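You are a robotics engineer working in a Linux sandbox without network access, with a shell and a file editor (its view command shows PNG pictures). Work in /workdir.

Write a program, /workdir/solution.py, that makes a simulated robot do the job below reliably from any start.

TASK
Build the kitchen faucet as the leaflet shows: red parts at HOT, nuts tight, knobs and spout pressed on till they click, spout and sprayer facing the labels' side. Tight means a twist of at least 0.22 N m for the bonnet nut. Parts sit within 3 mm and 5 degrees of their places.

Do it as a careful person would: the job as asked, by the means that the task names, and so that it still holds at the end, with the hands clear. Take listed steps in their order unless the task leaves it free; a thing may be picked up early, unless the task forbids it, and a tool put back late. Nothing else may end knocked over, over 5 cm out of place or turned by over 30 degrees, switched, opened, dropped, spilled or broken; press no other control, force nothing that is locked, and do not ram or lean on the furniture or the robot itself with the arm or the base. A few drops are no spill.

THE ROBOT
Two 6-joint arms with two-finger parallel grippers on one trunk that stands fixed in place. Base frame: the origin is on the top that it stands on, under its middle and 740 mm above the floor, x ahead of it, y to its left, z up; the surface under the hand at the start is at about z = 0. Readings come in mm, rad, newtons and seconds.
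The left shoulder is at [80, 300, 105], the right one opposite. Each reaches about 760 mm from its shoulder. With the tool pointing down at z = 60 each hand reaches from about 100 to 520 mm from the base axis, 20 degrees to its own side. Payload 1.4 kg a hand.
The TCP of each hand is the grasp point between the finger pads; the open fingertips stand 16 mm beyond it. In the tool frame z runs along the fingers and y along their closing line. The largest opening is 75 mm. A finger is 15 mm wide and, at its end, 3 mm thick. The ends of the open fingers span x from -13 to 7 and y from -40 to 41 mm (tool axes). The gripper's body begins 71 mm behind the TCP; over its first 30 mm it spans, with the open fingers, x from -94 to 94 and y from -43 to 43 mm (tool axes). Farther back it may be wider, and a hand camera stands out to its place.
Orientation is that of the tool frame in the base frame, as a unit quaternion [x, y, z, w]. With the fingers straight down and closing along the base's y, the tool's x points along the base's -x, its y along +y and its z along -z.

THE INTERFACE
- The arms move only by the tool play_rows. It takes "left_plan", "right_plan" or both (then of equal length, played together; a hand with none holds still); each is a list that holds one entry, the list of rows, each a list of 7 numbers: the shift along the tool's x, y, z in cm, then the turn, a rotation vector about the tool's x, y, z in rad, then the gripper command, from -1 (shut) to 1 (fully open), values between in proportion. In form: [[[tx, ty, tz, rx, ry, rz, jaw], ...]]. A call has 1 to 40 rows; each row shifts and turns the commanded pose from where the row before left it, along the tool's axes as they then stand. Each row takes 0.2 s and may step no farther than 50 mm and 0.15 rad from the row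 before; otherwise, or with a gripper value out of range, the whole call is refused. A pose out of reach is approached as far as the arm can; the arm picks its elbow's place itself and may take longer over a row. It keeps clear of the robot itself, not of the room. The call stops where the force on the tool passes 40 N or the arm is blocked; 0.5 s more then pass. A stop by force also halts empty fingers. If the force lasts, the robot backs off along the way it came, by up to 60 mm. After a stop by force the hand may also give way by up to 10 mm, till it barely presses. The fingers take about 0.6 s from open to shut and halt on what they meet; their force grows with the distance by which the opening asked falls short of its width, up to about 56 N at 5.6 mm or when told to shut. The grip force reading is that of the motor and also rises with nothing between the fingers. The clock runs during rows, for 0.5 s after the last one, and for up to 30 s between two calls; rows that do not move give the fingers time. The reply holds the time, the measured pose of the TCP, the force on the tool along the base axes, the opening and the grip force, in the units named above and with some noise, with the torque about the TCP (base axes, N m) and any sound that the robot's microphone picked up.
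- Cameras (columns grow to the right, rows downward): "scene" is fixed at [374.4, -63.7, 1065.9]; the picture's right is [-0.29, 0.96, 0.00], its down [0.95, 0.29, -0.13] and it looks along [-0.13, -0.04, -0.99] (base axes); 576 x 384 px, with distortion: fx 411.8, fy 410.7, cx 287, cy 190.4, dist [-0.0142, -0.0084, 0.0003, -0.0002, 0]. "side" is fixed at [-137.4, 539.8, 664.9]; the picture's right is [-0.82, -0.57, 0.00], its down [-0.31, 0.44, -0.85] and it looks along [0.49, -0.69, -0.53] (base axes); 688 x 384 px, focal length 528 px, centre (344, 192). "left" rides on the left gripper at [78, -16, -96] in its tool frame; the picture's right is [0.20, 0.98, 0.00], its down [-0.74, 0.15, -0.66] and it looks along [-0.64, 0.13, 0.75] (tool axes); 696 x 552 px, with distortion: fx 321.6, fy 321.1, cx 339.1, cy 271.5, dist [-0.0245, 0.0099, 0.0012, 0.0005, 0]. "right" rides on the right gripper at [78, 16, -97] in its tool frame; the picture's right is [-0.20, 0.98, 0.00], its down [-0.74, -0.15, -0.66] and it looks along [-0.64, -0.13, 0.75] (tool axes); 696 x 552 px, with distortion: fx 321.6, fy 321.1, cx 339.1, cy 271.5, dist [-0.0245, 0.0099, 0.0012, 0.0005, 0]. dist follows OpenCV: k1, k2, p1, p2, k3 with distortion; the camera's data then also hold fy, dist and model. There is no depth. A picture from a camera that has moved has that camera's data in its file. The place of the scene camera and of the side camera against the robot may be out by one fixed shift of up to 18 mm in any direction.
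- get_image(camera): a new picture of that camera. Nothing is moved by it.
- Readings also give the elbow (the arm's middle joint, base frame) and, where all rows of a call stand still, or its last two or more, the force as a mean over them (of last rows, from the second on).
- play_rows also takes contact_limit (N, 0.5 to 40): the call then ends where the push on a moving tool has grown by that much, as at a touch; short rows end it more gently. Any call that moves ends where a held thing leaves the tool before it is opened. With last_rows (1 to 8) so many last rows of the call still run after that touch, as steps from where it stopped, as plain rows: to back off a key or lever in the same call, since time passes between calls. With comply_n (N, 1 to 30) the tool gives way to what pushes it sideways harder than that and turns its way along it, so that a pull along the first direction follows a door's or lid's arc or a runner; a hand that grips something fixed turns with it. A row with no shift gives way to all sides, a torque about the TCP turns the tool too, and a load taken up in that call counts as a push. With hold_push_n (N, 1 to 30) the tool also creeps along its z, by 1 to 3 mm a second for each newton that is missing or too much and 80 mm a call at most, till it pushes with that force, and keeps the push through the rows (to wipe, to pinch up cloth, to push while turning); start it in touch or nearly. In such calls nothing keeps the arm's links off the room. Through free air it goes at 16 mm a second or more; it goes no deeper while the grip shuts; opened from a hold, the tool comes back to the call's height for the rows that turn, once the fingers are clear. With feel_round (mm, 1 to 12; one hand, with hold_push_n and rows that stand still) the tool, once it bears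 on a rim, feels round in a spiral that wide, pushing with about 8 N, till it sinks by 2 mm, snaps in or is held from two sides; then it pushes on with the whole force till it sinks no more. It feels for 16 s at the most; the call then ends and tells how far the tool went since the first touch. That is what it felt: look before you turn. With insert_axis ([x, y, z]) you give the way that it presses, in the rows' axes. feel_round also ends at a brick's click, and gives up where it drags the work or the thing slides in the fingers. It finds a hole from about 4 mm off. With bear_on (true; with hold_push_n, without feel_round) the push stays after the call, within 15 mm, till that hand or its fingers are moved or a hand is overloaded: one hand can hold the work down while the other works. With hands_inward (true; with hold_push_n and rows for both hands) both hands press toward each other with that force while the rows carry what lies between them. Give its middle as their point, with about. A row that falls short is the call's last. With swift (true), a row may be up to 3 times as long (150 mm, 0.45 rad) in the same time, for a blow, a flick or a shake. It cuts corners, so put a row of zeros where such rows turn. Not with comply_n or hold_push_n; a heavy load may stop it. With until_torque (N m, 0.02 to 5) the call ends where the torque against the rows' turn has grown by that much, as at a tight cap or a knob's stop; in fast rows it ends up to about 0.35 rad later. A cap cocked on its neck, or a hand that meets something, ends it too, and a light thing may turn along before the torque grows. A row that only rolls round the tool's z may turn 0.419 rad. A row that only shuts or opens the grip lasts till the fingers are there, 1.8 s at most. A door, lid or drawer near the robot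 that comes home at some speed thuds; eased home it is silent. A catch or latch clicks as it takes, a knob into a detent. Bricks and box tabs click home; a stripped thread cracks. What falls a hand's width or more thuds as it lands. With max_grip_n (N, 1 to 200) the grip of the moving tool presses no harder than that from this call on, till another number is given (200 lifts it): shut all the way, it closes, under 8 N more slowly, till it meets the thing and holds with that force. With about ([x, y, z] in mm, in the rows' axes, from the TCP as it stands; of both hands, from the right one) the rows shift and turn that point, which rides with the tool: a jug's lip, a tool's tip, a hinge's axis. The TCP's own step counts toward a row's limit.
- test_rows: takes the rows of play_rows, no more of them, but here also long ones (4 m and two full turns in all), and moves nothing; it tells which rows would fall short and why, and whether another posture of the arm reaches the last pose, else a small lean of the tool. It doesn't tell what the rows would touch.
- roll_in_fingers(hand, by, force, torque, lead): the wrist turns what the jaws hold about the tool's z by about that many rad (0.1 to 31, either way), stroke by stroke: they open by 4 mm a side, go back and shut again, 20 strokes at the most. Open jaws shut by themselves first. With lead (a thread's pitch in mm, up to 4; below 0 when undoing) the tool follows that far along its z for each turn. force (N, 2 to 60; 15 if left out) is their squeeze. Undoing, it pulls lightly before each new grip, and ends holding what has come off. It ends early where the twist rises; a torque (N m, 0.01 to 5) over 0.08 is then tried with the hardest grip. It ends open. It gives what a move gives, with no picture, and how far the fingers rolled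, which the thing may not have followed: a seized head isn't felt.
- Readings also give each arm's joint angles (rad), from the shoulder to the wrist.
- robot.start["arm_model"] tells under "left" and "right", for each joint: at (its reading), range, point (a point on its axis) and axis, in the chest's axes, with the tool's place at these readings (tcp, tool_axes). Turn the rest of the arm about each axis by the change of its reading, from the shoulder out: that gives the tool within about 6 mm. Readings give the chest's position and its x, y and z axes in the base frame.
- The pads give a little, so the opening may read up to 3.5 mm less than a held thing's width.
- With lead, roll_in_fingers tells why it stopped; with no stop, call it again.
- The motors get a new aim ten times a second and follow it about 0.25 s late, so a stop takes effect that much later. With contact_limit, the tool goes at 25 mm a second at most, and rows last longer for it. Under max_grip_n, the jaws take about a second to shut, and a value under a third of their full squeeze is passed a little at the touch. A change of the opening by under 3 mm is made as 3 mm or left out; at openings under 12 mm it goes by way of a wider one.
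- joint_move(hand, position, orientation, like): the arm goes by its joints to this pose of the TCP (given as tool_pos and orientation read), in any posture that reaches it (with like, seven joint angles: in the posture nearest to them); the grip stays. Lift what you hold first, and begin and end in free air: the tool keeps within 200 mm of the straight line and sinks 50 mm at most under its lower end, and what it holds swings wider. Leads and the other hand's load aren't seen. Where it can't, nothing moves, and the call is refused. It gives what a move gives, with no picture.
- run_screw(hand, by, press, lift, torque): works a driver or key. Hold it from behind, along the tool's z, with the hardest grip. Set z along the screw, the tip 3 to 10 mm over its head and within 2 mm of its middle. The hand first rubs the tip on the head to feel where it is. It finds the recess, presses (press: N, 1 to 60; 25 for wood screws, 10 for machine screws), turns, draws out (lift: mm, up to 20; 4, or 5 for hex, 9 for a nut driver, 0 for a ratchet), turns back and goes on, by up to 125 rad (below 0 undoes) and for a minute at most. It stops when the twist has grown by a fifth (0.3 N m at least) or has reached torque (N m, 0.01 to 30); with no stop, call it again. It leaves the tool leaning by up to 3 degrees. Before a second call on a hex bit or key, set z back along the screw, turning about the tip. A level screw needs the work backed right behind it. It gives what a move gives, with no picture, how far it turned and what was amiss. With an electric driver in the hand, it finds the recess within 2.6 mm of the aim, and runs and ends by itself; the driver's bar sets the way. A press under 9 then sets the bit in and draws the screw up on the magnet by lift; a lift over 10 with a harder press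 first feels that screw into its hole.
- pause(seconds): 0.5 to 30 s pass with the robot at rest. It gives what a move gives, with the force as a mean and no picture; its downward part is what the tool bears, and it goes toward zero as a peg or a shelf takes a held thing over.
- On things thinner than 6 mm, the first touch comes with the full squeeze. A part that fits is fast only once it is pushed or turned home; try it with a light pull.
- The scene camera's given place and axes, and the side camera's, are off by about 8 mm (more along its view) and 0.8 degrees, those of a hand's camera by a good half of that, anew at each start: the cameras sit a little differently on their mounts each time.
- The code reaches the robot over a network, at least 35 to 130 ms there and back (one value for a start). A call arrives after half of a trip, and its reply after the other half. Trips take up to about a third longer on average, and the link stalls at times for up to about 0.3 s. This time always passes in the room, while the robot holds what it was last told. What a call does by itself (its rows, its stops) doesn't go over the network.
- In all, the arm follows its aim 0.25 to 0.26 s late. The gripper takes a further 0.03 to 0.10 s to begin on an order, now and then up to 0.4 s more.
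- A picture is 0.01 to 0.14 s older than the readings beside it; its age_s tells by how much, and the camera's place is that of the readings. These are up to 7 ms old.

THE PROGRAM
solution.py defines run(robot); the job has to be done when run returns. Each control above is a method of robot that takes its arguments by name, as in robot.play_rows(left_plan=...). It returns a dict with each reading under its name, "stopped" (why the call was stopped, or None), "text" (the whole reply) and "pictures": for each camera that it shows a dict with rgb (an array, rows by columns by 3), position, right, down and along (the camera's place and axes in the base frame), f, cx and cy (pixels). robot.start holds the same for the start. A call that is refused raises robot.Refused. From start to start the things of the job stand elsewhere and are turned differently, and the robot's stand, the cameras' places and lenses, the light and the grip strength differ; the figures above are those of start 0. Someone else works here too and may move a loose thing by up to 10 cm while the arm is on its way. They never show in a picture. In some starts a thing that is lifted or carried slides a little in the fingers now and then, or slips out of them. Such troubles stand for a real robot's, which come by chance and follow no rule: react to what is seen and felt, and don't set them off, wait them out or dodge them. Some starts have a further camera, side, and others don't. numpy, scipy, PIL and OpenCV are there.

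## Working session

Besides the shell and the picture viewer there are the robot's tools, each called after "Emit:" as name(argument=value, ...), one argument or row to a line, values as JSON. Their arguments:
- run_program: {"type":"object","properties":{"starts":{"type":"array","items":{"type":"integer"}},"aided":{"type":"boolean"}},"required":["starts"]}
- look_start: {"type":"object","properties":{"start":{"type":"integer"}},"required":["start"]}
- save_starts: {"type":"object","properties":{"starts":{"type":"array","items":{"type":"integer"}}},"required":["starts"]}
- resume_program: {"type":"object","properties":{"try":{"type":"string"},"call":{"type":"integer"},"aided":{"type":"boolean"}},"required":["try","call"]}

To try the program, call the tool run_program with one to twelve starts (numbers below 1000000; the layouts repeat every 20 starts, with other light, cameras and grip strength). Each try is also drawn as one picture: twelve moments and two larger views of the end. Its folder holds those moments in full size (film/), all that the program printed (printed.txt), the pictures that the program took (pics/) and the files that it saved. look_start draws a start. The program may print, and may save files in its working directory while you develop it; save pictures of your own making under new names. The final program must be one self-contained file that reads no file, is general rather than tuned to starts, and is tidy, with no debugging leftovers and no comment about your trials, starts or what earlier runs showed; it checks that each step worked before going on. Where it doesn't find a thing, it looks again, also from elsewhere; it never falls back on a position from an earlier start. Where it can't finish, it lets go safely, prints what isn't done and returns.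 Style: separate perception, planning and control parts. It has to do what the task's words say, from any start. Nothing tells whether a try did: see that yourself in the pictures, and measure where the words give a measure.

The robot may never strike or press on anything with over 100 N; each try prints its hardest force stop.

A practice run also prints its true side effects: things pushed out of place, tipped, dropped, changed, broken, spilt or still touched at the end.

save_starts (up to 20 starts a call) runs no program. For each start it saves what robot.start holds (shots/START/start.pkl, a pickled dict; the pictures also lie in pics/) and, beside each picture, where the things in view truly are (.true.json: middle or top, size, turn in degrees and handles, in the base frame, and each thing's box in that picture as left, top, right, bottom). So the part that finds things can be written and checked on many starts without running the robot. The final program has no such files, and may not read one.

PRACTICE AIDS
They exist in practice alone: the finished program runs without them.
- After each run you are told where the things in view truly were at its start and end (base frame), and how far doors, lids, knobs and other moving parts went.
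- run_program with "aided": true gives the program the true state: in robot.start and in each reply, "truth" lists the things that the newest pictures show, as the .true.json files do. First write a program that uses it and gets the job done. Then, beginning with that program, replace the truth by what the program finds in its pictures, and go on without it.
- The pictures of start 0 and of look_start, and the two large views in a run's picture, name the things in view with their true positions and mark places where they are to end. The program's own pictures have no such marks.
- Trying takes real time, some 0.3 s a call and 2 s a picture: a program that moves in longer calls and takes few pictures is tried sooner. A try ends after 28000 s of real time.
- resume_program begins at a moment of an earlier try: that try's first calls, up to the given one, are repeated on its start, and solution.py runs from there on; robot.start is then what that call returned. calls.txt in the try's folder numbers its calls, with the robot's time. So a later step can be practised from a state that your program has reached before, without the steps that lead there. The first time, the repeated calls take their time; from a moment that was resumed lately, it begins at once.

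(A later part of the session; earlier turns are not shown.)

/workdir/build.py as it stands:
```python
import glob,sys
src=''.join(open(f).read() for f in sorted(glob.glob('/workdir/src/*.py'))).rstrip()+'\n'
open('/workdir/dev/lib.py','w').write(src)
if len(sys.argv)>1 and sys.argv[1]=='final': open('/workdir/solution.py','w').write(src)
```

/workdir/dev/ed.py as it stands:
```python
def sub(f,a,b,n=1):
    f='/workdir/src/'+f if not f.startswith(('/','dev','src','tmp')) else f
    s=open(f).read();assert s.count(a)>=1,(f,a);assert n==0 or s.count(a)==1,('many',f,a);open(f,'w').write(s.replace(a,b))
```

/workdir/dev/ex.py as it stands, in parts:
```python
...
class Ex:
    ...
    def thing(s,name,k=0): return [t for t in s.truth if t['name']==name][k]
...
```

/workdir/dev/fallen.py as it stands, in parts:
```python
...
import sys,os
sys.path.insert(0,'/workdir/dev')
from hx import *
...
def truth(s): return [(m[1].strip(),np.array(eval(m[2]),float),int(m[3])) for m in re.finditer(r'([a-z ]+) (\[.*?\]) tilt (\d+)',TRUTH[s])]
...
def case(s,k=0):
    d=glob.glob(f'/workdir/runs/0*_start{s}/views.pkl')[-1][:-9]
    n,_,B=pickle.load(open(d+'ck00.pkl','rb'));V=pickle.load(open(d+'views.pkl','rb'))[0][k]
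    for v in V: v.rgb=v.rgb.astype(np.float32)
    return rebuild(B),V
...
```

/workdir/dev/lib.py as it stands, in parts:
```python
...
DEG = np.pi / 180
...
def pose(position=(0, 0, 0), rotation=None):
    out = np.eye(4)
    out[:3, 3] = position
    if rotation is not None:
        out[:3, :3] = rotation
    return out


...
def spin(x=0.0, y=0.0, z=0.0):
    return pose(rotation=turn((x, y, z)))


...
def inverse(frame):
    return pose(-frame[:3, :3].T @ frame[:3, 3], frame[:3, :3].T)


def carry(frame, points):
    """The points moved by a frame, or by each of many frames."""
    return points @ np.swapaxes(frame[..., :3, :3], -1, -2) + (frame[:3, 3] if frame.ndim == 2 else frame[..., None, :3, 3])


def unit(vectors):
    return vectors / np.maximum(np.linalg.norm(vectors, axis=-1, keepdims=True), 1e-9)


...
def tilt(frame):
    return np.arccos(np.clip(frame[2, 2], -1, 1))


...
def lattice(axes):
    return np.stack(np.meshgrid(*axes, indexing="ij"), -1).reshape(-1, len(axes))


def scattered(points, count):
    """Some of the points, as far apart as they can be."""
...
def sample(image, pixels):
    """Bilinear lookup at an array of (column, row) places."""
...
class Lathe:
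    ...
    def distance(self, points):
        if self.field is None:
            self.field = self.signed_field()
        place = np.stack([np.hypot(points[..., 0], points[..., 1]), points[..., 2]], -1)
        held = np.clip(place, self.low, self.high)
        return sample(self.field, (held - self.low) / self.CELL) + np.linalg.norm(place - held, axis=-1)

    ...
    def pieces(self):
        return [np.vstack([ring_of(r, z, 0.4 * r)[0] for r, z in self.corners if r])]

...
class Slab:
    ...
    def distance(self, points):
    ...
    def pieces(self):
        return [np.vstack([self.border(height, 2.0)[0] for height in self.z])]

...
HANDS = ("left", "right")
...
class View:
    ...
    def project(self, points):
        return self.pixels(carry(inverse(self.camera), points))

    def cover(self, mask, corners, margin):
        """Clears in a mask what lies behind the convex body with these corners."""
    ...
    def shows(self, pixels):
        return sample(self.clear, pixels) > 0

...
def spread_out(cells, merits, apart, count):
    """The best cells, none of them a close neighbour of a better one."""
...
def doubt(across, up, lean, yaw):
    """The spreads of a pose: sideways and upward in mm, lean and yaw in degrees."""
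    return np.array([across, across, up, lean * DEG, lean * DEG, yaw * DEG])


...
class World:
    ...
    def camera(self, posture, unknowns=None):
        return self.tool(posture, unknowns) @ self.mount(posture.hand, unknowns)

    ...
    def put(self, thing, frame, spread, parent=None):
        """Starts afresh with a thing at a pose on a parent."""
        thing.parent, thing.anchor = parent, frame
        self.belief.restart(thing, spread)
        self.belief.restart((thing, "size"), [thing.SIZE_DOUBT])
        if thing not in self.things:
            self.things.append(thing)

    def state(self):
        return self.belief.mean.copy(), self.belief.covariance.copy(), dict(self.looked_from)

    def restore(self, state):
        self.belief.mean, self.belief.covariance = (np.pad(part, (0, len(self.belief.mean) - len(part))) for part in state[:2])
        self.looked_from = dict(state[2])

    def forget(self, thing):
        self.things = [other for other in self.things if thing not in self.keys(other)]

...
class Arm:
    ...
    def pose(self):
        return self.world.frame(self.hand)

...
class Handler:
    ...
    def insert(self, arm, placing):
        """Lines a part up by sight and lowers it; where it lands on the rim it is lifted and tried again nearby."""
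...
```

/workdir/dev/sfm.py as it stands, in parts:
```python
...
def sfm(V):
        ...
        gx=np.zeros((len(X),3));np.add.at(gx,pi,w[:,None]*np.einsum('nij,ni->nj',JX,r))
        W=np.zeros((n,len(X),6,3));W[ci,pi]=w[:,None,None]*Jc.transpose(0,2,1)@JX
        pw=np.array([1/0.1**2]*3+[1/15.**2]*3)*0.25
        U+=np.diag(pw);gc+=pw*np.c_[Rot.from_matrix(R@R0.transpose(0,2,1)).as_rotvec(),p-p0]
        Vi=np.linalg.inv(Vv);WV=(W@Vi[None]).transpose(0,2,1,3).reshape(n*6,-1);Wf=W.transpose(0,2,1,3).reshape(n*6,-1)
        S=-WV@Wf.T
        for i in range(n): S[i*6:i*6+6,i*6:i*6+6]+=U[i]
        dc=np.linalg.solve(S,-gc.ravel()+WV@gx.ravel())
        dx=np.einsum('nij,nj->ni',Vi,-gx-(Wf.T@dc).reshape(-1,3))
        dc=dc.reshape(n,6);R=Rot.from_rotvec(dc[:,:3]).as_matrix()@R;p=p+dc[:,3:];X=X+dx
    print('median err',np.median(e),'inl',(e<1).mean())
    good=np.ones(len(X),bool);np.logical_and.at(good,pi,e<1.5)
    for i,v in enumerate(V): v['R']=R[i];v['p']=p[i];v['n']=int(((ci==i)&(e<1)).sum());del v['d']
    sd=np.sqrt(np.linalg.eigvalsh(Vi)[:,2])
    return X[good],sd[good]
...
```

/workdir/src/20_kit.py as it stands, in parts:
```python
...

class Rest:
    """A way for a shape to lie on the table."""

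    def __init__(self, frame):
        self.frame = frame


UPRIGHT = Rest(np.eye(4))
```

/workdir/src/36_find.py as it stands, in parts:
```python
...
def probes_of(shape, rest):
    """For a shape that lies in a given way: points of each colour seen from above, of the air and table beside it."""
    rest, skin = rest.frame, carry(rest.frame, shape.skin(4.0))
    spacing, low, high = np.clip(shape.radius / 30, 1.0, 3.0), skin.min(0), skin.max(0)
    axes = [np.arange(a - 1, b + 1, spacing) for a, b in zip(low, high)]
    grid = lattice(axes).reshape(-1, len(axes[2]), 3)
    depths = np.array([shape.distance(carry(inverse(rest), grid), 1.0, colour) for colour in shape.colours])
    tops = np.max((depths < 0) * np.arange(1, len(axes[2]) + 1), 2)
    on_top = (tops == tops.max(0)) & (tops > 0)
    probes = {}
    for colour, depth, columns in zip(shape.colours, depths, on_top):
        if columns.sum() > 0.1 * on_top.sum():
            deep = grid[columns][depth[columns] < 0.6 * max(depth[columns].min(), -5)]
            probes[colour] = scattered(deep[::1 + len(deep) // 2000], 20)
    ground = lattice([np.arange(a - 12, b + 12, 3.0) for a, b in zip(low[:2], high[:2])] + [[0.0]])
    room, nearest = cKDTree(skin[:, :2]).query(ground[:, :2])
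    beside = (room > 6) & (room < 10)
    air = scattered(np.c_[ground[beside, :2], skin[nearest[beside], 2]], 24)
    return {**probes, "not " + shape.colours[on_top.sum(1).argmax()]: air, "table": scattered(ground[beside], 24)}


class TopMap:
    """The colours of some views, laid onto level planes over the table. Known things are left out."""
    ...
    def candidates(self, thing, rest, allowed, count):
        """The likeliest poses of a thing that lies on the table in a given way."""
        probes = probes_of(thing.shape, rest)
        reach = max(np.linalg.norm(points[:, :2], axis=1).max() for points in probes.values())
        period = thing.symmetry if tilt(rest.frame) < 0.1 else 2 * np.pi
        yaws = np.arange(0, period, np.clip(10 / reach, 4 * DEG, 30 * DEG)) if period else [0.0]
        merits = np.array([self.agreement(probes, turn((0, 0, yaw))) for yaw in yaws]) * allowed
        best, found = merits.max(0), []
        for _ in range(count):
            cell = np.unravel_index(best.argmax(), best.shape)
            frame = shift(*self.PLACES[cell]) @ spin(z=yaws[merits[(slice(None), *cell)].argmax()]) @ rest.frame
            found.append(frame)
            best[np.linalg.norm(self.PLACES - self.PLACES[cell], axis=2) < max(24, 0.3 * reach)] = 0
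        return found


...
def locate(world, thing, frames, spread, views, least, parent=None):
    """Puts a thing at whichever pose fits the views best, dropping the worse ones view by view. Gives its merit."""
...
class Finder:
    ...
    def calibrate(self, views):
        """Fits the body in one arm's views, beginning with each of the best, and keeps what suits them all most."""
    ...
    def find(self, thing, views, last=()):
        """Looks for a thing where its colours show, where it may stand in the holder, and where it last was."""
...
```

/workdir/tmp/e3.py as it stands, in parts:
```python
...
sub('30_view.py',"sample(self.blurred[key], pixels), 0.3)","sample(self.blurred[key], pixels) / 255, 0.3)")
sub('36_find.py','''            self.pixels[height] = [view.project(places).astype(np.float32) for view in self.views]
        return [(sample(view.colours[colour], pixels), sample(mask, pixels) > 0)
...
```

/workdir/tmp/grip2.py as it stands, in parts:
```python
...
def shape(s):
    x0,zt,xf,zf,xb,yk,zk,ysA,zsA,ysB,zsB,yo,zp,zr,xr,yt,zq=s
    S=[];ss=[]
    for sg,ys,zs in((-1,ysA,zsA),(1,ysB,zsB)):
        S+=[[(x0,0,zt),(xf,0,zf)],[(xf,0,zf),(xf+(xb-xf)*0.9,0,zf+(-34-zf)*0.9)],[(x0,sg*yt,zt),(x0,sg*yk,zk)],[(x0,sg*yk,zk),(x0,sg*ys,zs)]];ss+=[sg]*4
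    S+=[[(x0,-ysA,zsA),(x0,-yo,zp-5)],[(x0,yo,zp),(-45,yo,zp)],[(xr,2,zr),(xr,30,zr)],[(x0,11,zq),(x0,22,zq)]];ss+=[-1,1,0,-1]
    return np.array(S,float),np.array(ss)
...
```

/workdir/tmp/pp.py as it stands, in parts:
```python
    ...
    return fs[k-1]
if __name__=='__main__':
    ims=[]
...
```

View /workdir/tmp/a.png

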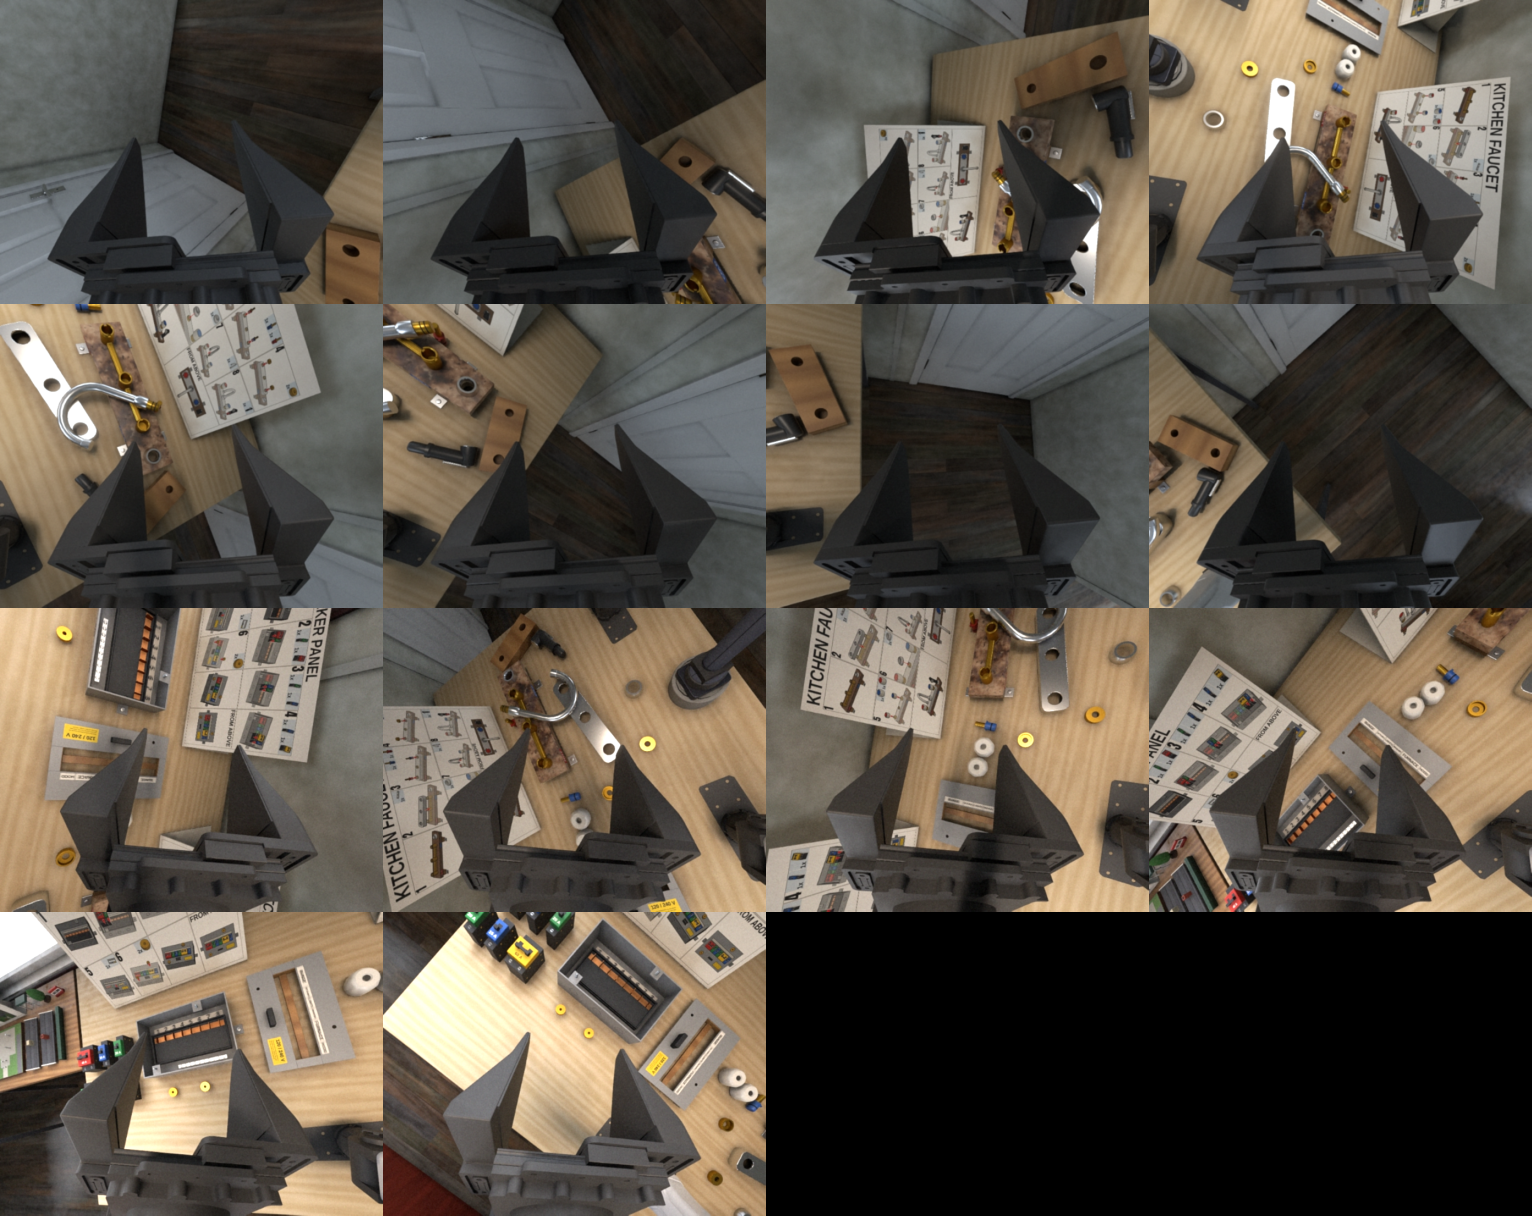

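```bash
cd /workdir && python3 - <<'E'
import sys
sys.path.insert(0,'dev')
from ed import sub
sub('20_kit.py','''class Rest:
    """A way for a shape to lie on the table."""

    def __init__(self, frame):
        self.frame = frame


UPRIGHT = Rest(np.eye(4))
''','''UPRIGHT, ON_SIDE, UPSIDE_DOWN, FLAT = (0, 0), (0, 90), (0, 180), ((90, 0), (-90, 0))


@functools.cache
def resting(shape, rest):
    """The pose of a shape on the table at the origin. A rest is a turn from upright, in degrees about x and y."""
    frame = spin(*np.multiply(rest, DEG))
    place = np.r_[carry(frame, shape.middle)[:2], carry(frame, shape.skin(2.0))[:, 2].min()]
    return frame if rest == UPRIGHT else pose(-place) @ frame
''')
sub('36_find.py','''    rest, skin = rest.frame, carry(rest.frame, shape.skin(4.0))
''','''    rest = resting(shape, rest)
    skin = carry(rest, shape.skin(4.0))
''')
sub('36_find.py','''thing.symmetry if tilt(rest.frame) < 0.1 else''','''thing.symmetry if rest in (UPRIGHT, UPSIDE_DOWN) else''')
sub('36_find.py','''.argmax()]) @ rest.frame
            found.append(frame)''','''.argmax()])
            found.append(frame @ resting(thing.shape, rest))''')
E
python3 build.py; cat > tmp/g1.py <<'E'
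import sys
sys.path.insert(0,'/workdir/dev')
from fallen import *
RESTS={'deck':[UPRIGHT,UPSIDE_DOWN,ON_SIDE],'cart':[UPRIGHT,ON_SIDE],'knob':[UPRIGHT,ON_SIDE,UPSIDE_DOWN],'nut':[UPRIGHT,ON_SIDE,UPSIDE_DOWN],'ring':[UPRIGHT,ON_SIDE,UPSIDE_DOWN],'side':[UPRIGHT,*FLAT],'spout':FLAT}
for s in map(int,sys.argv[1:]):
  for k in (0,1):
    B,V=case(s,k);W=B.world;F=B.finder;kit=B.kit
    for t in [kit.holder]+kit.parts: W.forget(t)
    for h in HANDS: F.calibrate([v for v in V if v.posture.hand==h])
    F.find(kit.holder,V);print('==',s,k)
    for t in [*kit.cartridges,*kit.knobs,*kit.nuts,kit.plate,kit.sprayer,kit.ring,kit.spout]:
        top=TopMap(W,V);res=[];before=W.state();t0=time.time()
        for r in next(v for n,v in RESTS.items() if n in t.name):
            fr=top.candidates(t,r,F.allowed,5)
            m=locate(W,t,fr,doubt(6,.05,.05,12),V,0.01)
            if m: res.append((m,r,W.frame(t),W.state(),t.anchor))
            W.restore(before);W.forget(t)
        tr=[x for x in truth(s) if x[0]==t.name]
        print(t.name,[a for _,_,a in tr],' '.join('%s %.2f d%.0f'%(r,m,min([np.linalg.norm(p-carry(f,t.shape.middle)) for _,p,_ in tr],default=-1)) for m,r,f,*_ in res),'%.0fs'%(time.time()-t0))
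        if res:
            m,r,f,st,a=max(res,key=lambda x:x[0])
            if m>.33: W.put(t,a,doubt(1,1,1,1));W.restore(st)
E
export OMP_NUM_THREADS=1; (python3 tmp/g1.py 215 202 > tmp/g1a.txt 2>&1 & python3 tmp/g1.py 217 218 216 > tmp/g1b.txt 2>&1; wait); cat tmp/g1a.txt tmp/g1b.txt
```

```text
== 215 0
red cartridge [90] (0, 0) 0.23 d23 (0, 90) 0.56 d3 2s
blue cartridge [90] (0, 0) 0.24 d21 (0, 90) 0.55 d2 2s
red knob [90] (0, 0) 0.21 d386 (0, 90) 0.57 d2 (0, 180) 0.32 d349 3s
blue knob [90] (0, 0) 0.24 d631 (0, 90) 0.53 d4 (0, 180) 0.32 d11 3s
bonnet nut [180, 0] (0, 0) 0.79 d1 (0, 90) 0.31 d13 (0, 180) 0.63 d2 2s
bonnet nut [180, 0] (0, 0) 0.56 d3 (0, 90) 0.35 d327 (0, 180) 0.64 d3 2s
deck plate [153] (0, 0) 0.25 d442 (0, 180) 0.28 d440 (0, 90) 0.25 d118 4s
side sprayer [91] (0, 0) 0.25 d163 (90, 0) 0.42 d1 (-90, 0) 0.35 d9 4s
spout ring [0] (0, 0) 0.51 d2 (0, 90) 0.34 d697 (0, 180) 0.34 d2 2s
spout [99] (90, 0) 0.14 d501 (-90, 0) 0.17 d581 3s
== 215 1
red cartridge [90] (0, 0) 0.29 d17 (0, 90) 0.52 d3 2s
blue cartridge [90] (0, 0) 0.24 d18 (0, 90) 0.48 d2 2s
red knob [90] (0, 0) 0.21 d327 (0, 90) 0.54 d2 (0, 180) 0.32 d348 3s
blue knob [90] (0, 0) 0.21 d628 (0, 90) 0.52 d4 (0, 180) 0.33 d7 3s
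bonnet nut [180, 0] (0, 0) 0.82 d1 (0, 90) 0.41 d307 (0, 180) 0.68 d2 2s
bonnet nut [180, 0] (0, 0) 0.68 d1 (0, 90) 0.37 d306 (0, 180) 0.69 d3 2s
deck plate [153] (0, 0) 0.32 d435 (0, 180) 0.29 d446 (0, 90) 0.23 d407 4s
side sprayer [91] (0, 0) 0.27 d176 (90, 0) 0.46 d3 (-90, 0) 0.38 d11 5s
spout ring [0] (0, 0) 0.49 d2 (0, 90) 0.32 d193 (0, 180) 0.31 d5 3s
spout [99] (90, 0) 0.23 d627 (-90, 0) 0.20 d620 3s
== 202 0
red cartridge [90] (0, 0) 0.30 d29 (0, 90) 0.35 d1 2s
blue cartridge [90] (0, 0) 0.25 d30 (0, 90) 0.51 d0 2s
red knob [90] (0, 0) 0.20 d430 (0, 90) 0.69 d1 (0, 180) 0.45 d253 3s
blue knob [90] (0, 0) 0.24 d489 (0, 90) 0.41 d3 (0, 180) 0.43 d6 3s
bonnet nut [0, 0] (0, 0) 0.81 d1 (0, 90) 0.34 d15 (0, 180) 0.45 d0 2s
bonnet nut [0, 0] (0, 0) 0.81 d1 (0, 90) 0.34 d12 (0, 180) 0.45 d1 2s
deck plate [0] (0, 0) 0.68 d2 (0, 180) 0.68 d2 (0, 90) 0.26 d19 4s
side sprayer [105] (0, 0) 0.25 d25 (90, 0) 0.25 d23 (-90, 0) 0.15 d730 4s
spout ring [155] (0, 0) 0.26 d89 (0, 90) 0.39 d742 (0, 180) 0.26 d740 3s
spout [29] (90, 0) 0.19 d610 (-90, 0) 0.20 d572 3s
== 202 1
red cartridge [90] (0, 0) 0.17 d20 (0, 90) 0.45 d0 2s
blue cartridge [90] (0, 0) 0.25 d17 (0, 90) 0.45 d2 2s
red knob [90] (0, 0) 0.21 d434 (0, 90) 0.73 d1 (0, 180) 0.37 d252 3s
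blue knob [90] (0, 0) 0.25 d326 (0, 90) 0.34 d3 (0, 180) 0.37 d6 3s
bonnet nut [0, 0] (0, 0) 0.84 d1 (0, 90) 0.33 d11 (0, 180) 0.45 d2 2s
bonnet nut [0, 0] (0, 0) 0.78 d0 (0, 90) 0.30 d12 (0, 180) 0.44 d2 2s
deck plate [0] (0, 0) 0.69 d1 (0, 180) 0.65 d1 (0, 90) 0.22 d40 3s
side sprayer [105] (0, 0) 0.22 d25 (90, 0) 0.27 d22 (-90, 0) 0.26 d23 4s
spout ring [155] (0, 0) 0.29 d78 (0, 90) 0.39 d100 (0, 180) 0.20 d773 3s
spout [29] (90, 0) 0.26 d602 (-90, 0) 0.19 d604 3s
== 217 0
red cartridge [0] (0, 0) 0.55 d1 (0, 90) 0.21 d17 2s
blue cartridge [90] (0, 0) 0.26 d20 (0, 90) 0.56 d1 2s
red knob [180] (0, 0) 0.24 d387 (0, 90) 0.39 d358 (0, 180) 0.59 d51 3s
blue knob [180] (0, 0) 0.26 d324 (0, 90) 0.41 d311 (0, 180) 0.59 d52 3s
bonnet nut [0, 180] (0, 0) 0.83 d2 (0, 90) 0.35 d13 (0, 180) 0.75 d3 2s
bonnet nut [0, 180] (0, 0) 0.66 d2 (0, 90) 0.39 d272 (0, 180) 0.76 d3 2s
deck plate [0] (0, 0) 0.70 d2 (0, 180) 0.71 d2 (0, 90) 0.34 d22 4s
side sprayer [91] (0, 0) 0.25 d67 (90, 0) 0.32 d2 (-90, 0) 0.60 d2 4s
spout ring [0] (0, 0) 0.60 d2 (0, 90) 0.40 d499 (0, 180) 0.35 d2 2s
spout [104] (90, 0) 0.24 d489 (-90, 0) 0.23 d480 3s
== 217 1
red cartridge [0] (0, 0) 0.49 d1 (0, 90) 0.20 d22 2s
blue cartridge [90] (0, 0) 0.27 d19 (0, 90) 0.63 d1 2s
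red knob [180] (0, 0) 0.22 d386 (0, 90) 0.38 d55 (0, 180) 0.58 d3 3s
blue knob [180] (0, 0) 0.22 d324 (0, 90) 0.39 d5 (0, 180) 0.57 d2 3s
bonnet nut [0, 180] (0, 0) 0.85 d2 (0, 90) 0.37 d11 (0, 180) 0.73 d2 2s
bonnet nut [0, 180] (0, 0) 0.70 d2 (0, 90) 0.38 d11 (0, 180) 0.74 d2 2s
deck plate [0] (0, 0) 0.67 d1 (0, 180) 0.67 d1 (0, 90) 0.30 d36 4s
side sprayer [91] (0, 0) 0.20 d46 (90, 0) 0.43 d11 (-90, 0) 0.60 d1 4s
spout ring [0] (0, 0) 0.63 d2 (0, 90) 0.35 d497 (0, 180) 0.29 d8 3s
spout [104] (90, 0) 0.28 d505 (-90, 0) 0.22 d668 3s
== 218 0
red cartridge [90] (0, 0) 0.28 d21 (0, 90) 0.54 d3 2s
blue cartridge [90] (0, 0) 0.12 d341 (0, 90) 0.63 d2 2s
red knob [180] (0, 0) 0.23 d417 (0, 90) 0.34 d140 (0, 180) 0.68 d144 3s
blue knob [180] (0, 0) 0.26 d345 (0, 90) 0.34 d297 (0, 180) 0.55 d141 3s
bonnet nut [] (0, 0) 0.87 d-1 (0, 90) 0.34 d-1 (0, 180) 0.74 d-1 2s
bonnet nut [] (0, 0) 0.68 d-1 (0, 90) 0.31 d-1 (0, 180) 0.75 d-1 2s
deck plate [] (0, 0) 0.68 d-1 (0, 180) 0.67 d-1 (0, 90) 0.27 d-1 4s
side sprayer [91] (0, 0) 0.21 d132 (90, 0) 0.55 d4 (-90, 0) 0.38 d5 4s
spout ring [] (0, 0) 0.59 d-1 (0, 90) 0.39 d-1 (0, 180) 0.36 d-1 2s
spout [70] (90, 0) 0.18 d580 (-90, 0) 0.21 d517 3s
== 218 1
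red cartridge [90] (0, 0) 0.26 d17 (0, 90) 0.53 d3 2s
blue cartridge [90] (0, 0) 0.17 d24 (0, 90) 0.68 d2 2s
red knob [180] (0, 0) 0.19 d410 (0, 90) 0.34 d6 (0, 180) 0.65 d144 3s
blue knob [180] (0, 0) 0.24 d351 (0, 90) 0.35 d145 (0, 180) 0.57 d141 3s
bonnet nut [] (0, 0) 0.88 d-1 (0, 90) 0.36 d-1 (0, 180) 0.72 d-1 2s
bonnet nut [] (0, 0) 0.68 d-1 (0, 90) 0.35 d-1 (0, 180) 0.72 d-1 2s
deck plate [] (0, 0) 0.72 d-1 (0, 180) 0.71 d-1 (0, 90) 0.29 d-1 4s
side sprayer [91] (0, 0) 0.10 d765 (90, 0) 0.59 d3 (-90, 0) 0.41 d5 4s
spout ring [] (0, 0) 0.56 d-1 (0, 90) 0.37 d-1 (0, 180) 0.34 d-1 3s
spout [70] (90, 0) 0.26 d571 (-90, 0) 0.20 d615 3s
== 216 0
red cartridge [90] (0, 0) 0.25 d17 (0, 90) 0.51 d2 2s
blue cartridge [90] (0, 0) 0.13 d289 (0, 90) 0.54 d0 2s
red knob [0] (0, 0) 0.68 d2 (0, 90) 0.36 d111 (0, 180) 0.59 d108 3s
blue knob [180] (0, 0) 0.24 d389 (0, 90) 0.35 d382 (0, 180) 0.59 d2 3s
bonnet nut [] (0, 0) 0.79 d-1 (0, 90) 0.35 d-1 (0, 180) 0.72 d-1 2s
bonnet nut [] (0, 0) 0.69 d-1 (0, 90) 0.34 d-1 (0, 180) 0.72 d-1 2s
deck plate [] (0, 0) 0.63 d-1 (0, 180) 0.63 d-1 (0, 90) 0.27 d-1 3s
side sprayer [] (0, 0) 0.27 d-1 (90, 0) 0.28 d-1 (-90, 0) 0.27 d-1 4s
spout ring [] (0, 0) 0.49 d-1 (0, 90) 0.40 d-1 (0, 180) 0.29 d-1 2s
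spout [145] (90, 0) 0.19 d488 (-90, 0) 0.20 d386 3s
== 216 1
red cartridge [90] (0, 0) 0.24 d18 (0, 90) 0.51 d2 2s
blue cartridge [90] (0, 0) 0.15 d606 (0, 90) 0.55 d1 2s
red knob [0] (0, 0) 0.74 d2 (0, 90) 0.31 d105 (0, 180) 0.57 d108 3s
blue knob [180] (0, 0) 0.21 d391 (0, 90) 0.32 d6 (0, 180) 0.58 d2 3s
bonnet nut [] (0, 0) 0.85 d-1 (0, 90) 0.36 d-1 (0, 180) 0.68 d-1 2s
bonnet nut [] (0, 0) 0.70 d-1 (0, 90) 0.34 d-1 (0, 180) 0.70 d-1 2s
deck plate [] (0, 0) 0.65 d-1 (0, 180) 0.65 d-1 (0, 90) 0.25 d-1 4s
side sprayer [] (0, 0) 0.22 d-1 (90, 0) 0.25 d-1 (-90, 0) 0.26 d-1 4s
spout ring [] (0, 0) 0.49 d-1 (0, 90) 0.35 d-1 (0, 180) 0.32 d-1 3s
spout [145] (90, 0) 0.14 d427 (-90, 0) 0.19 d386 3s
```

```bash
cd /workdir && python3 - <<'E'
import sys
sys.path.insert(0,'dev')
from fallen import *
rows=[]
for s in (215,216,217,218,202):
    B,V=case(s);p=[x for x in truth(s) if x[0]=='spout'][0][1]
    sc=[]
    for v in V:
        v.camera=B.world.camera(v.posture);u=v.project(p+60*BALL);sc.append(v.shows(u).mean())
    row=[]
    for k in np.argsort(sc)[::-1][:2]:
        v=V[k];u=np.round(v.project(p[None])[0]).astype(int);c=lambda im:cv2.getRectSubPix(np.ascontiguousarray(im),(250,210),tuple(map(float,u)))
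        m=np.dstack([v.colours['chrome'],v.colours['brass'],v.colours['black']])
        row+=[c(cv2.convertScaleAbs(v.rgb[...,::-1],alpha=1.3)),c(v.colours['chrome'][...,None].repeat(3,2)),c(v.colours['brass'][...,None].repeat(3,2))]
    rows.append(np.hstack(row))
cv2.imwrite('tmp/a.png',np.vstack(rows))
E
```

```text
(no output)
```

View /workdir/tmp/a.png

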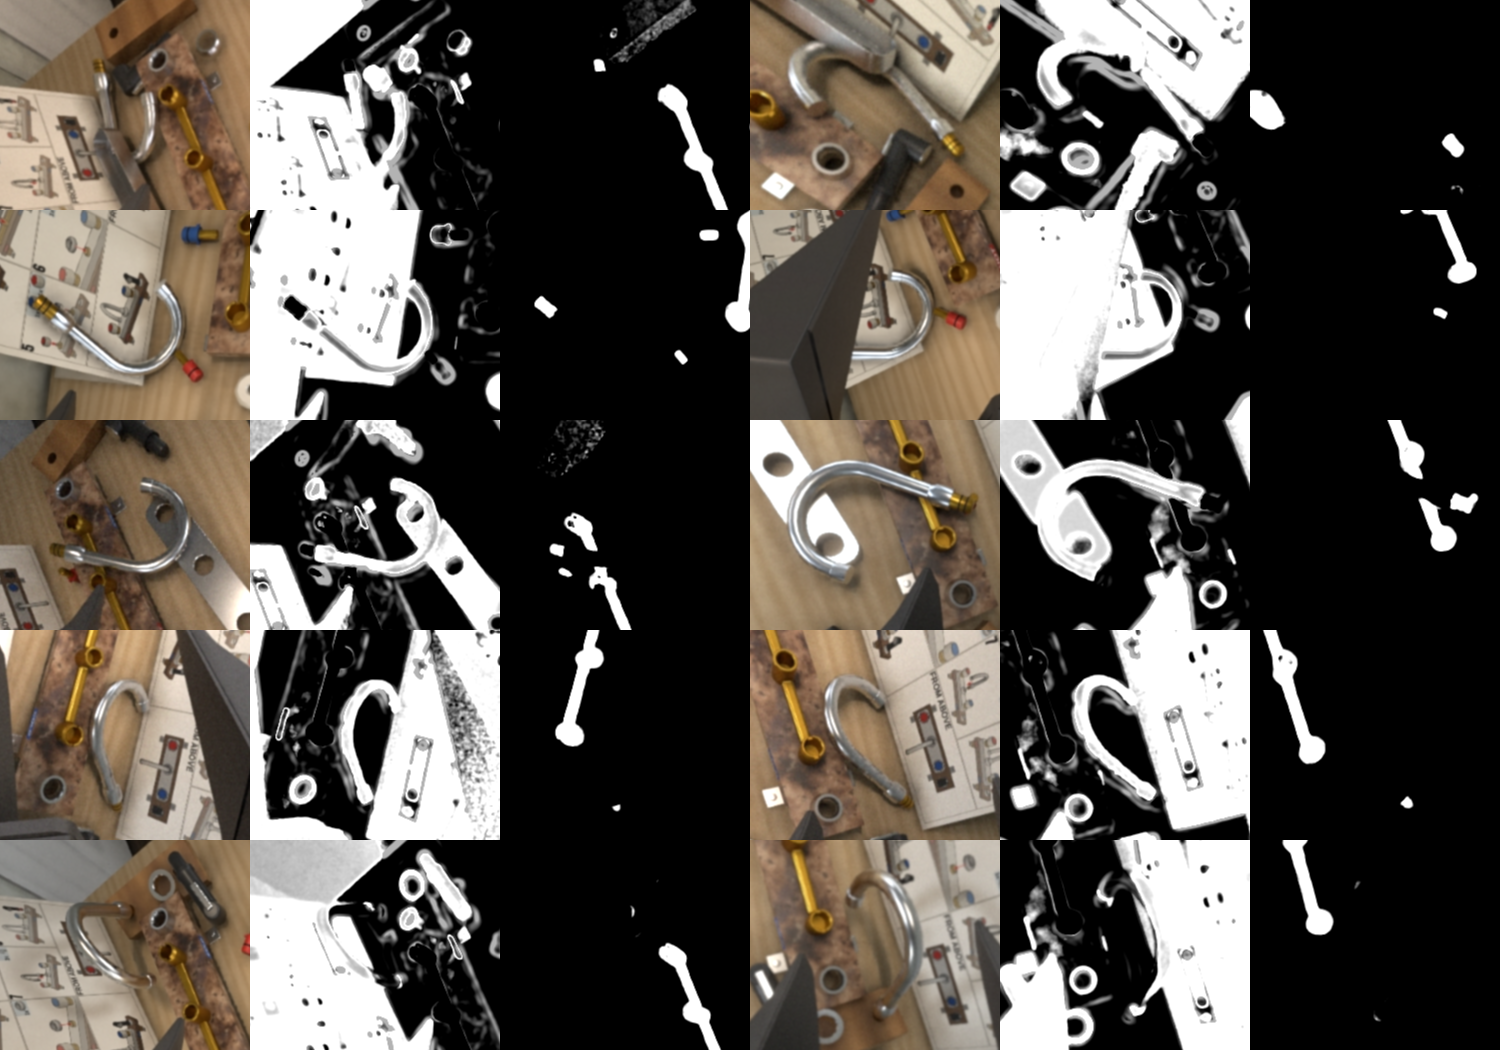

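```bash
cd /workdir && cat > tmp/g2.py <<'E'
import sys
sys.path.insert(0,'/workdir/dev')
from fallen import *
@functools.cache
def cores_of(shape):
    """Points deep in each colour of a shape; points of the air round it, and their directions from it."""
    grid = lattice([np.arange(a - 9, b + 9, 2.0) for a, b in zip(*shape.box)])
    depths = {colour: shape.distance(grid, 12.0, colour) for colour in shape.colours}
    cores = {colour: scattered(grid[depth < 0.6 * max(depth.min(), -9)], 16) for colour, depth in depths.items() if depth.min() < -2.5}
    skin = shape.skin(3.0)
    air = scattered(grid[np.abs(shape.distance(grid) - 8) < 1], 50)
    return cores, air, unit(air - skin[cKDTree(skin).query(air)[1]])

def volume(world, views, colour, near):
    cells = lattice([np.arange(-300, 301, 4.0)] * 2 + [np.arange(0, 200, 8.0)]) + [*near, 4]
    total, count = 0.03, 0.2
    alike = [colour] if colour not in ('chrome','white','black') else ['chrome','white','black']
    for view in views:
        mask = view.clear.copy()
        for shape, frame in [(STAND, np.eye(4))] + [(thing.shape, world.frame(thing)) for thing in world.things]:
            for solid in shape.solids:
                for piece in solid.pieces() if solid.colour in (None, *alike) else ():
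                    view.cover(mask, carry(frame @ solid.frame, piece), 2)
        pixels = view.project(cells.astype(np.float32))
        shown = sample(mask, pixels) > 0
        total, count = total + shown * sample(view.colours[colour], pixels) / np.float32(255), count + shown
    free = np.all([thing.shape.distance(carry(inverse(world.frame(thing)), cells), 3) > 2 for thing in world.things], 0)
    return cells, (free * total / count).reshape(151, 151, -1)

def tumbled(world, views, thing, near, count):
    random, (cores, air, outward) = np.random.default_rng(0), cores_of(thing.shape)
    volumes = {colour: volume(world, views, colour, near) for colour in cores}
    corner = next(iter(volumes.values()))[0][0]
    def likeness(colour, frames, points):
        index = np.round((carry(frames, points) - corner) / [4, 4, 8]).astype(int)
        v = volumes[colour][1]
        return v[tuple(np.moveaxis(np.clip(index, 0, np.array(v.shape) - 1), -1, 0))] * (index[..., 2] >= 0)
    main = max(cores, key=lambda c: len(thing.shape.skin(3.0, c)))
    def merits(frames):
        beside = (1 - (frames[:, 2, :3] @ outward.T) ** 2) ** 2
        shares = [likeness(colour, frames, points).mean(1) for colour, points in cores.items()]
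        clear = np.average(1 - likeness(main, frames, air), 1, beside + 1e-6)
        return sum((2 if c == main else 1) * np.log(s + 0.05) for c, s in zip(cores, shares)) + 1.0 * np.log(clear + 0.1)
    frames = []
    for colour, points in cores.items():
        cells, v = volumes[colour]; odds = v.ravel().astype(float) ** 4
        f = np.tile(np.eye(4), (30000, 1, 1))
        f[:, :3, :3] = Rotation.random(len(f), random_state=random).as_matrix()
        f[:, :3, 3] = cells[random.choice(len(cells), len(f), p=odds / odds.sum())] - np.einsum('nij,nj->ni', f[:, :3, :3], random.choice(points, len(f)))
        frames.append(f)
    frames = np.vstack(frames)
    marks = np.vstack([scattered(np.vstack(list(cores.values())), 3)]) if thing.symmetry > np.pi else thing.shape.middle + 15 * np.array([-UP, UP])
    for size in np.geomspace(20, 3, 9):
        frames = frames[np.argsort(-merits(frames))]
        first = np.unique(np.round(carry(frames, marks).reshape(len(frames), -1) / 24), axis=0, return_index=True)[1]
        best = frames[np.sort(first)[:int(100*size)]]
        frames = np.repeat(best, 16, 0)
        shake = np.tile(np.eye(4), (len(frames), 1, 1))
        shake[:, :3, :3] = Rotation.from_rotvec(random.normal(0, size / (thing.shape.radius + 20), (len(frames), 3))).as_matrix()
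        pivots = random.choice(np.vstack(list(cores.values())), len(frames))
        shake[:, :3, 3] = pivots - np.einsum('nij,nj->ni', shake[:, :3, :3], pivots) + random.normal(0, size / 4, (len(frames), 3))
        frames = np.vstack([best, frames @ shake])
    m = merits(frames)
    places = np.c_[carry(frames, marks).reshape(len(frames), -1), np.arange(len(frames))]
    k = spread_out(places, m, [max(12,thing.shape.radius/4)] * (places.shape[1] - 1) + [np.inf], count)[:, -1].astype(int)
    return frames[k], m[k]

if __name__=='__main__':
  names=sys.argv[1].split(',')
  for s in map(int,sys.argv[2:]):
    for k in (0,1):
        B,V=case(s,k);W=B.world;F=B.finder;kit=B.kit
        for t in [kit.holder]+kit.parts: W.forget(t)
        for h in HANDS: F.calibrate([v for v in V if v.posture.hand==h])
        F.find(kit.holder,V);F.find(kit.plate,V)
        for v in V: v.camera=W.camera(v.posture)
        for t in kit.parts:
            tr=[x for x in truth(s) if x[0]==t.name]
            if not tr or t.name.split()[-1] not in names: continue
            t0=time.time();fr,m=tumbled(W,V,t,tr[0][1][:2]+[50,-40],30);t1=time.time()
            d=[np.linalg.norm(tr[0][1]-carry(f,t.shape.middle)) for f in fr];j=np.argmin(d)
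            me=locate(W,t,fr,doubt(5,6,7,7),V,0.01);f=W.frame(t)
            print(s,k,t.name,'best cand #%d d%.0f m %.1f/%.1f tilt %.0f'%(j,d[j],m[j],m[0],tilt(fr[j])/DEG),'-> %.2f d%.0f tilt %.0f/%d'%(me,np.linalg.norm(tr[0][1]-carry(f,t.shape.middle)),tilt(f)/DEG,tr[0][2]),'%.0fs %.0fs'%(t1-t0,time.time()-t1),flush=True)
            W.forget(t)
E
export OMP_NUM_THREADS=1; (python3 tmp/g2.py spout,sprayer,ring 215 202 > tmp/g1a.txt 2>&1 & python3 tmp/g2.py spout,sprayer,ring 217 218 216 > tmp/g1b.txt 2>&1; wait); cat tmp/g1a.txt tmp/g1b.txt
```

```text
215 0 spout ring best cand #10 d78 m -0.4/-0.3 tilt 72 -> 0.54 d200 tilt 67/0 1s 2s
215 0 spout best cand #0 d10 m -0.3/-0.3 tilt 104 -> 0.37 d27 tilt 96/99 3s 2s
215 0 side sprayer best cand #10 d4 m -0.2/-0.1 tilt 83 -> 0.42 d6 tilt 102/91 2s 3s
215 1 spout ring best cand #1 d76 m -0.3/-0.3 tilt 108 -> 0.49 d200 tilt 74/0 1s 2s
215 1 spout best cand #0 d10 m -0.3/-0.3 tilt 105 -> 0.33 d14 tilt 90/99 3s 2s
215 1 side sprayer best cand #1 d4 m -0.1/-0.1 tilt 86 -> 0.50 d3 tilt 88/91 1s 3s
202 0 spout ring best cand #1 d5 m -0.3/-0.2 tilt 165 -> 0.60 d1 tilt 159/155 1s 2s
202 0 spout best cand #3 d127 m -1.3/-1.3 tilt 54 -> 0.32 d139 tilt 98/29 3s 2s
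202 0 side sprayer best cand #26 d5 m -0.5/-0.4 tilt 40 -> 0.35 d37 tilt 140/105 1s 3s
202 1 spout ring best cand #7 d4 m -0.4/-0.2 tilt 33 -> 0.54 d86 tilt 85/155 1s 2s
202 1 spout best cand #11 d115 m -1.7/-1.2 tilt 72 -> 0.31 d136 tilt 30/29 2s 2s
202 1 side sprayer best cand #9 d7 m -0.4/-0.3 tilt 61 -> 0.33 d33 tilt 161/105 1s 3s
217 0 spout ring best cand #4 d187 m -0.3/-0.2 tilt 112 -> 0.45 d293 tilt 69/0 2s 2s
217 0 spout best cand #1 d12 m -0.7/-0.6 tilt 104 -> 0.43 d3 tilt 106/104 3s 4s
217 0 side sprayer best cand #1 d1 m -0.1/-0.1 tilt 82 -> 0.56 d3 tilt 90/91 2s 3s
217 1 spout ring best cand #29 d185 m -0.4/-0.2 tilt 113 -> 0.58 d261 tilt 136/0 2s 2s
217 1 spout best cand #0 d7 m -0.5/-0.5 tilt 101 -> 0.47 d8 tilt 106/104 2s 3s
217 1 side sprayer best cand #1 d2 m -0.1/-0.0 tilt 83 -> 0.60 d2 tilt 88/91 1s 3s
218 0 spout best cand #0 d9 m -0.7/-0.7 tilt 74 -> 0.58 d4 tilt 71/70 3s 2s
218 0 side sprayer best cand #28 d3 m -0.4/0.0 tilt 71 -> 0.48 d4 tilt 93/91 2s 3s
218 1 spout best cand #0 d7 m -0.5/-0.5 tilt 68 -> 0.57 d5 tilt 68/70 3s 3s
218 1 side sprayer best cand #0 d2 m 0.0/0.0 tilt 90 -> 0.47 d5 tilt 81/91 1s 3s
216 0 spout best cand #20 d70 m -1.0/-0.6 tilt 91 -> 0.27 d81 tilt 90/145 2s 3s
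216 1 spout best cand #19 d36 m -0.9/-0.5 tilt 117 -> 0.28 d35 tilt 119/145 2s 4s
```

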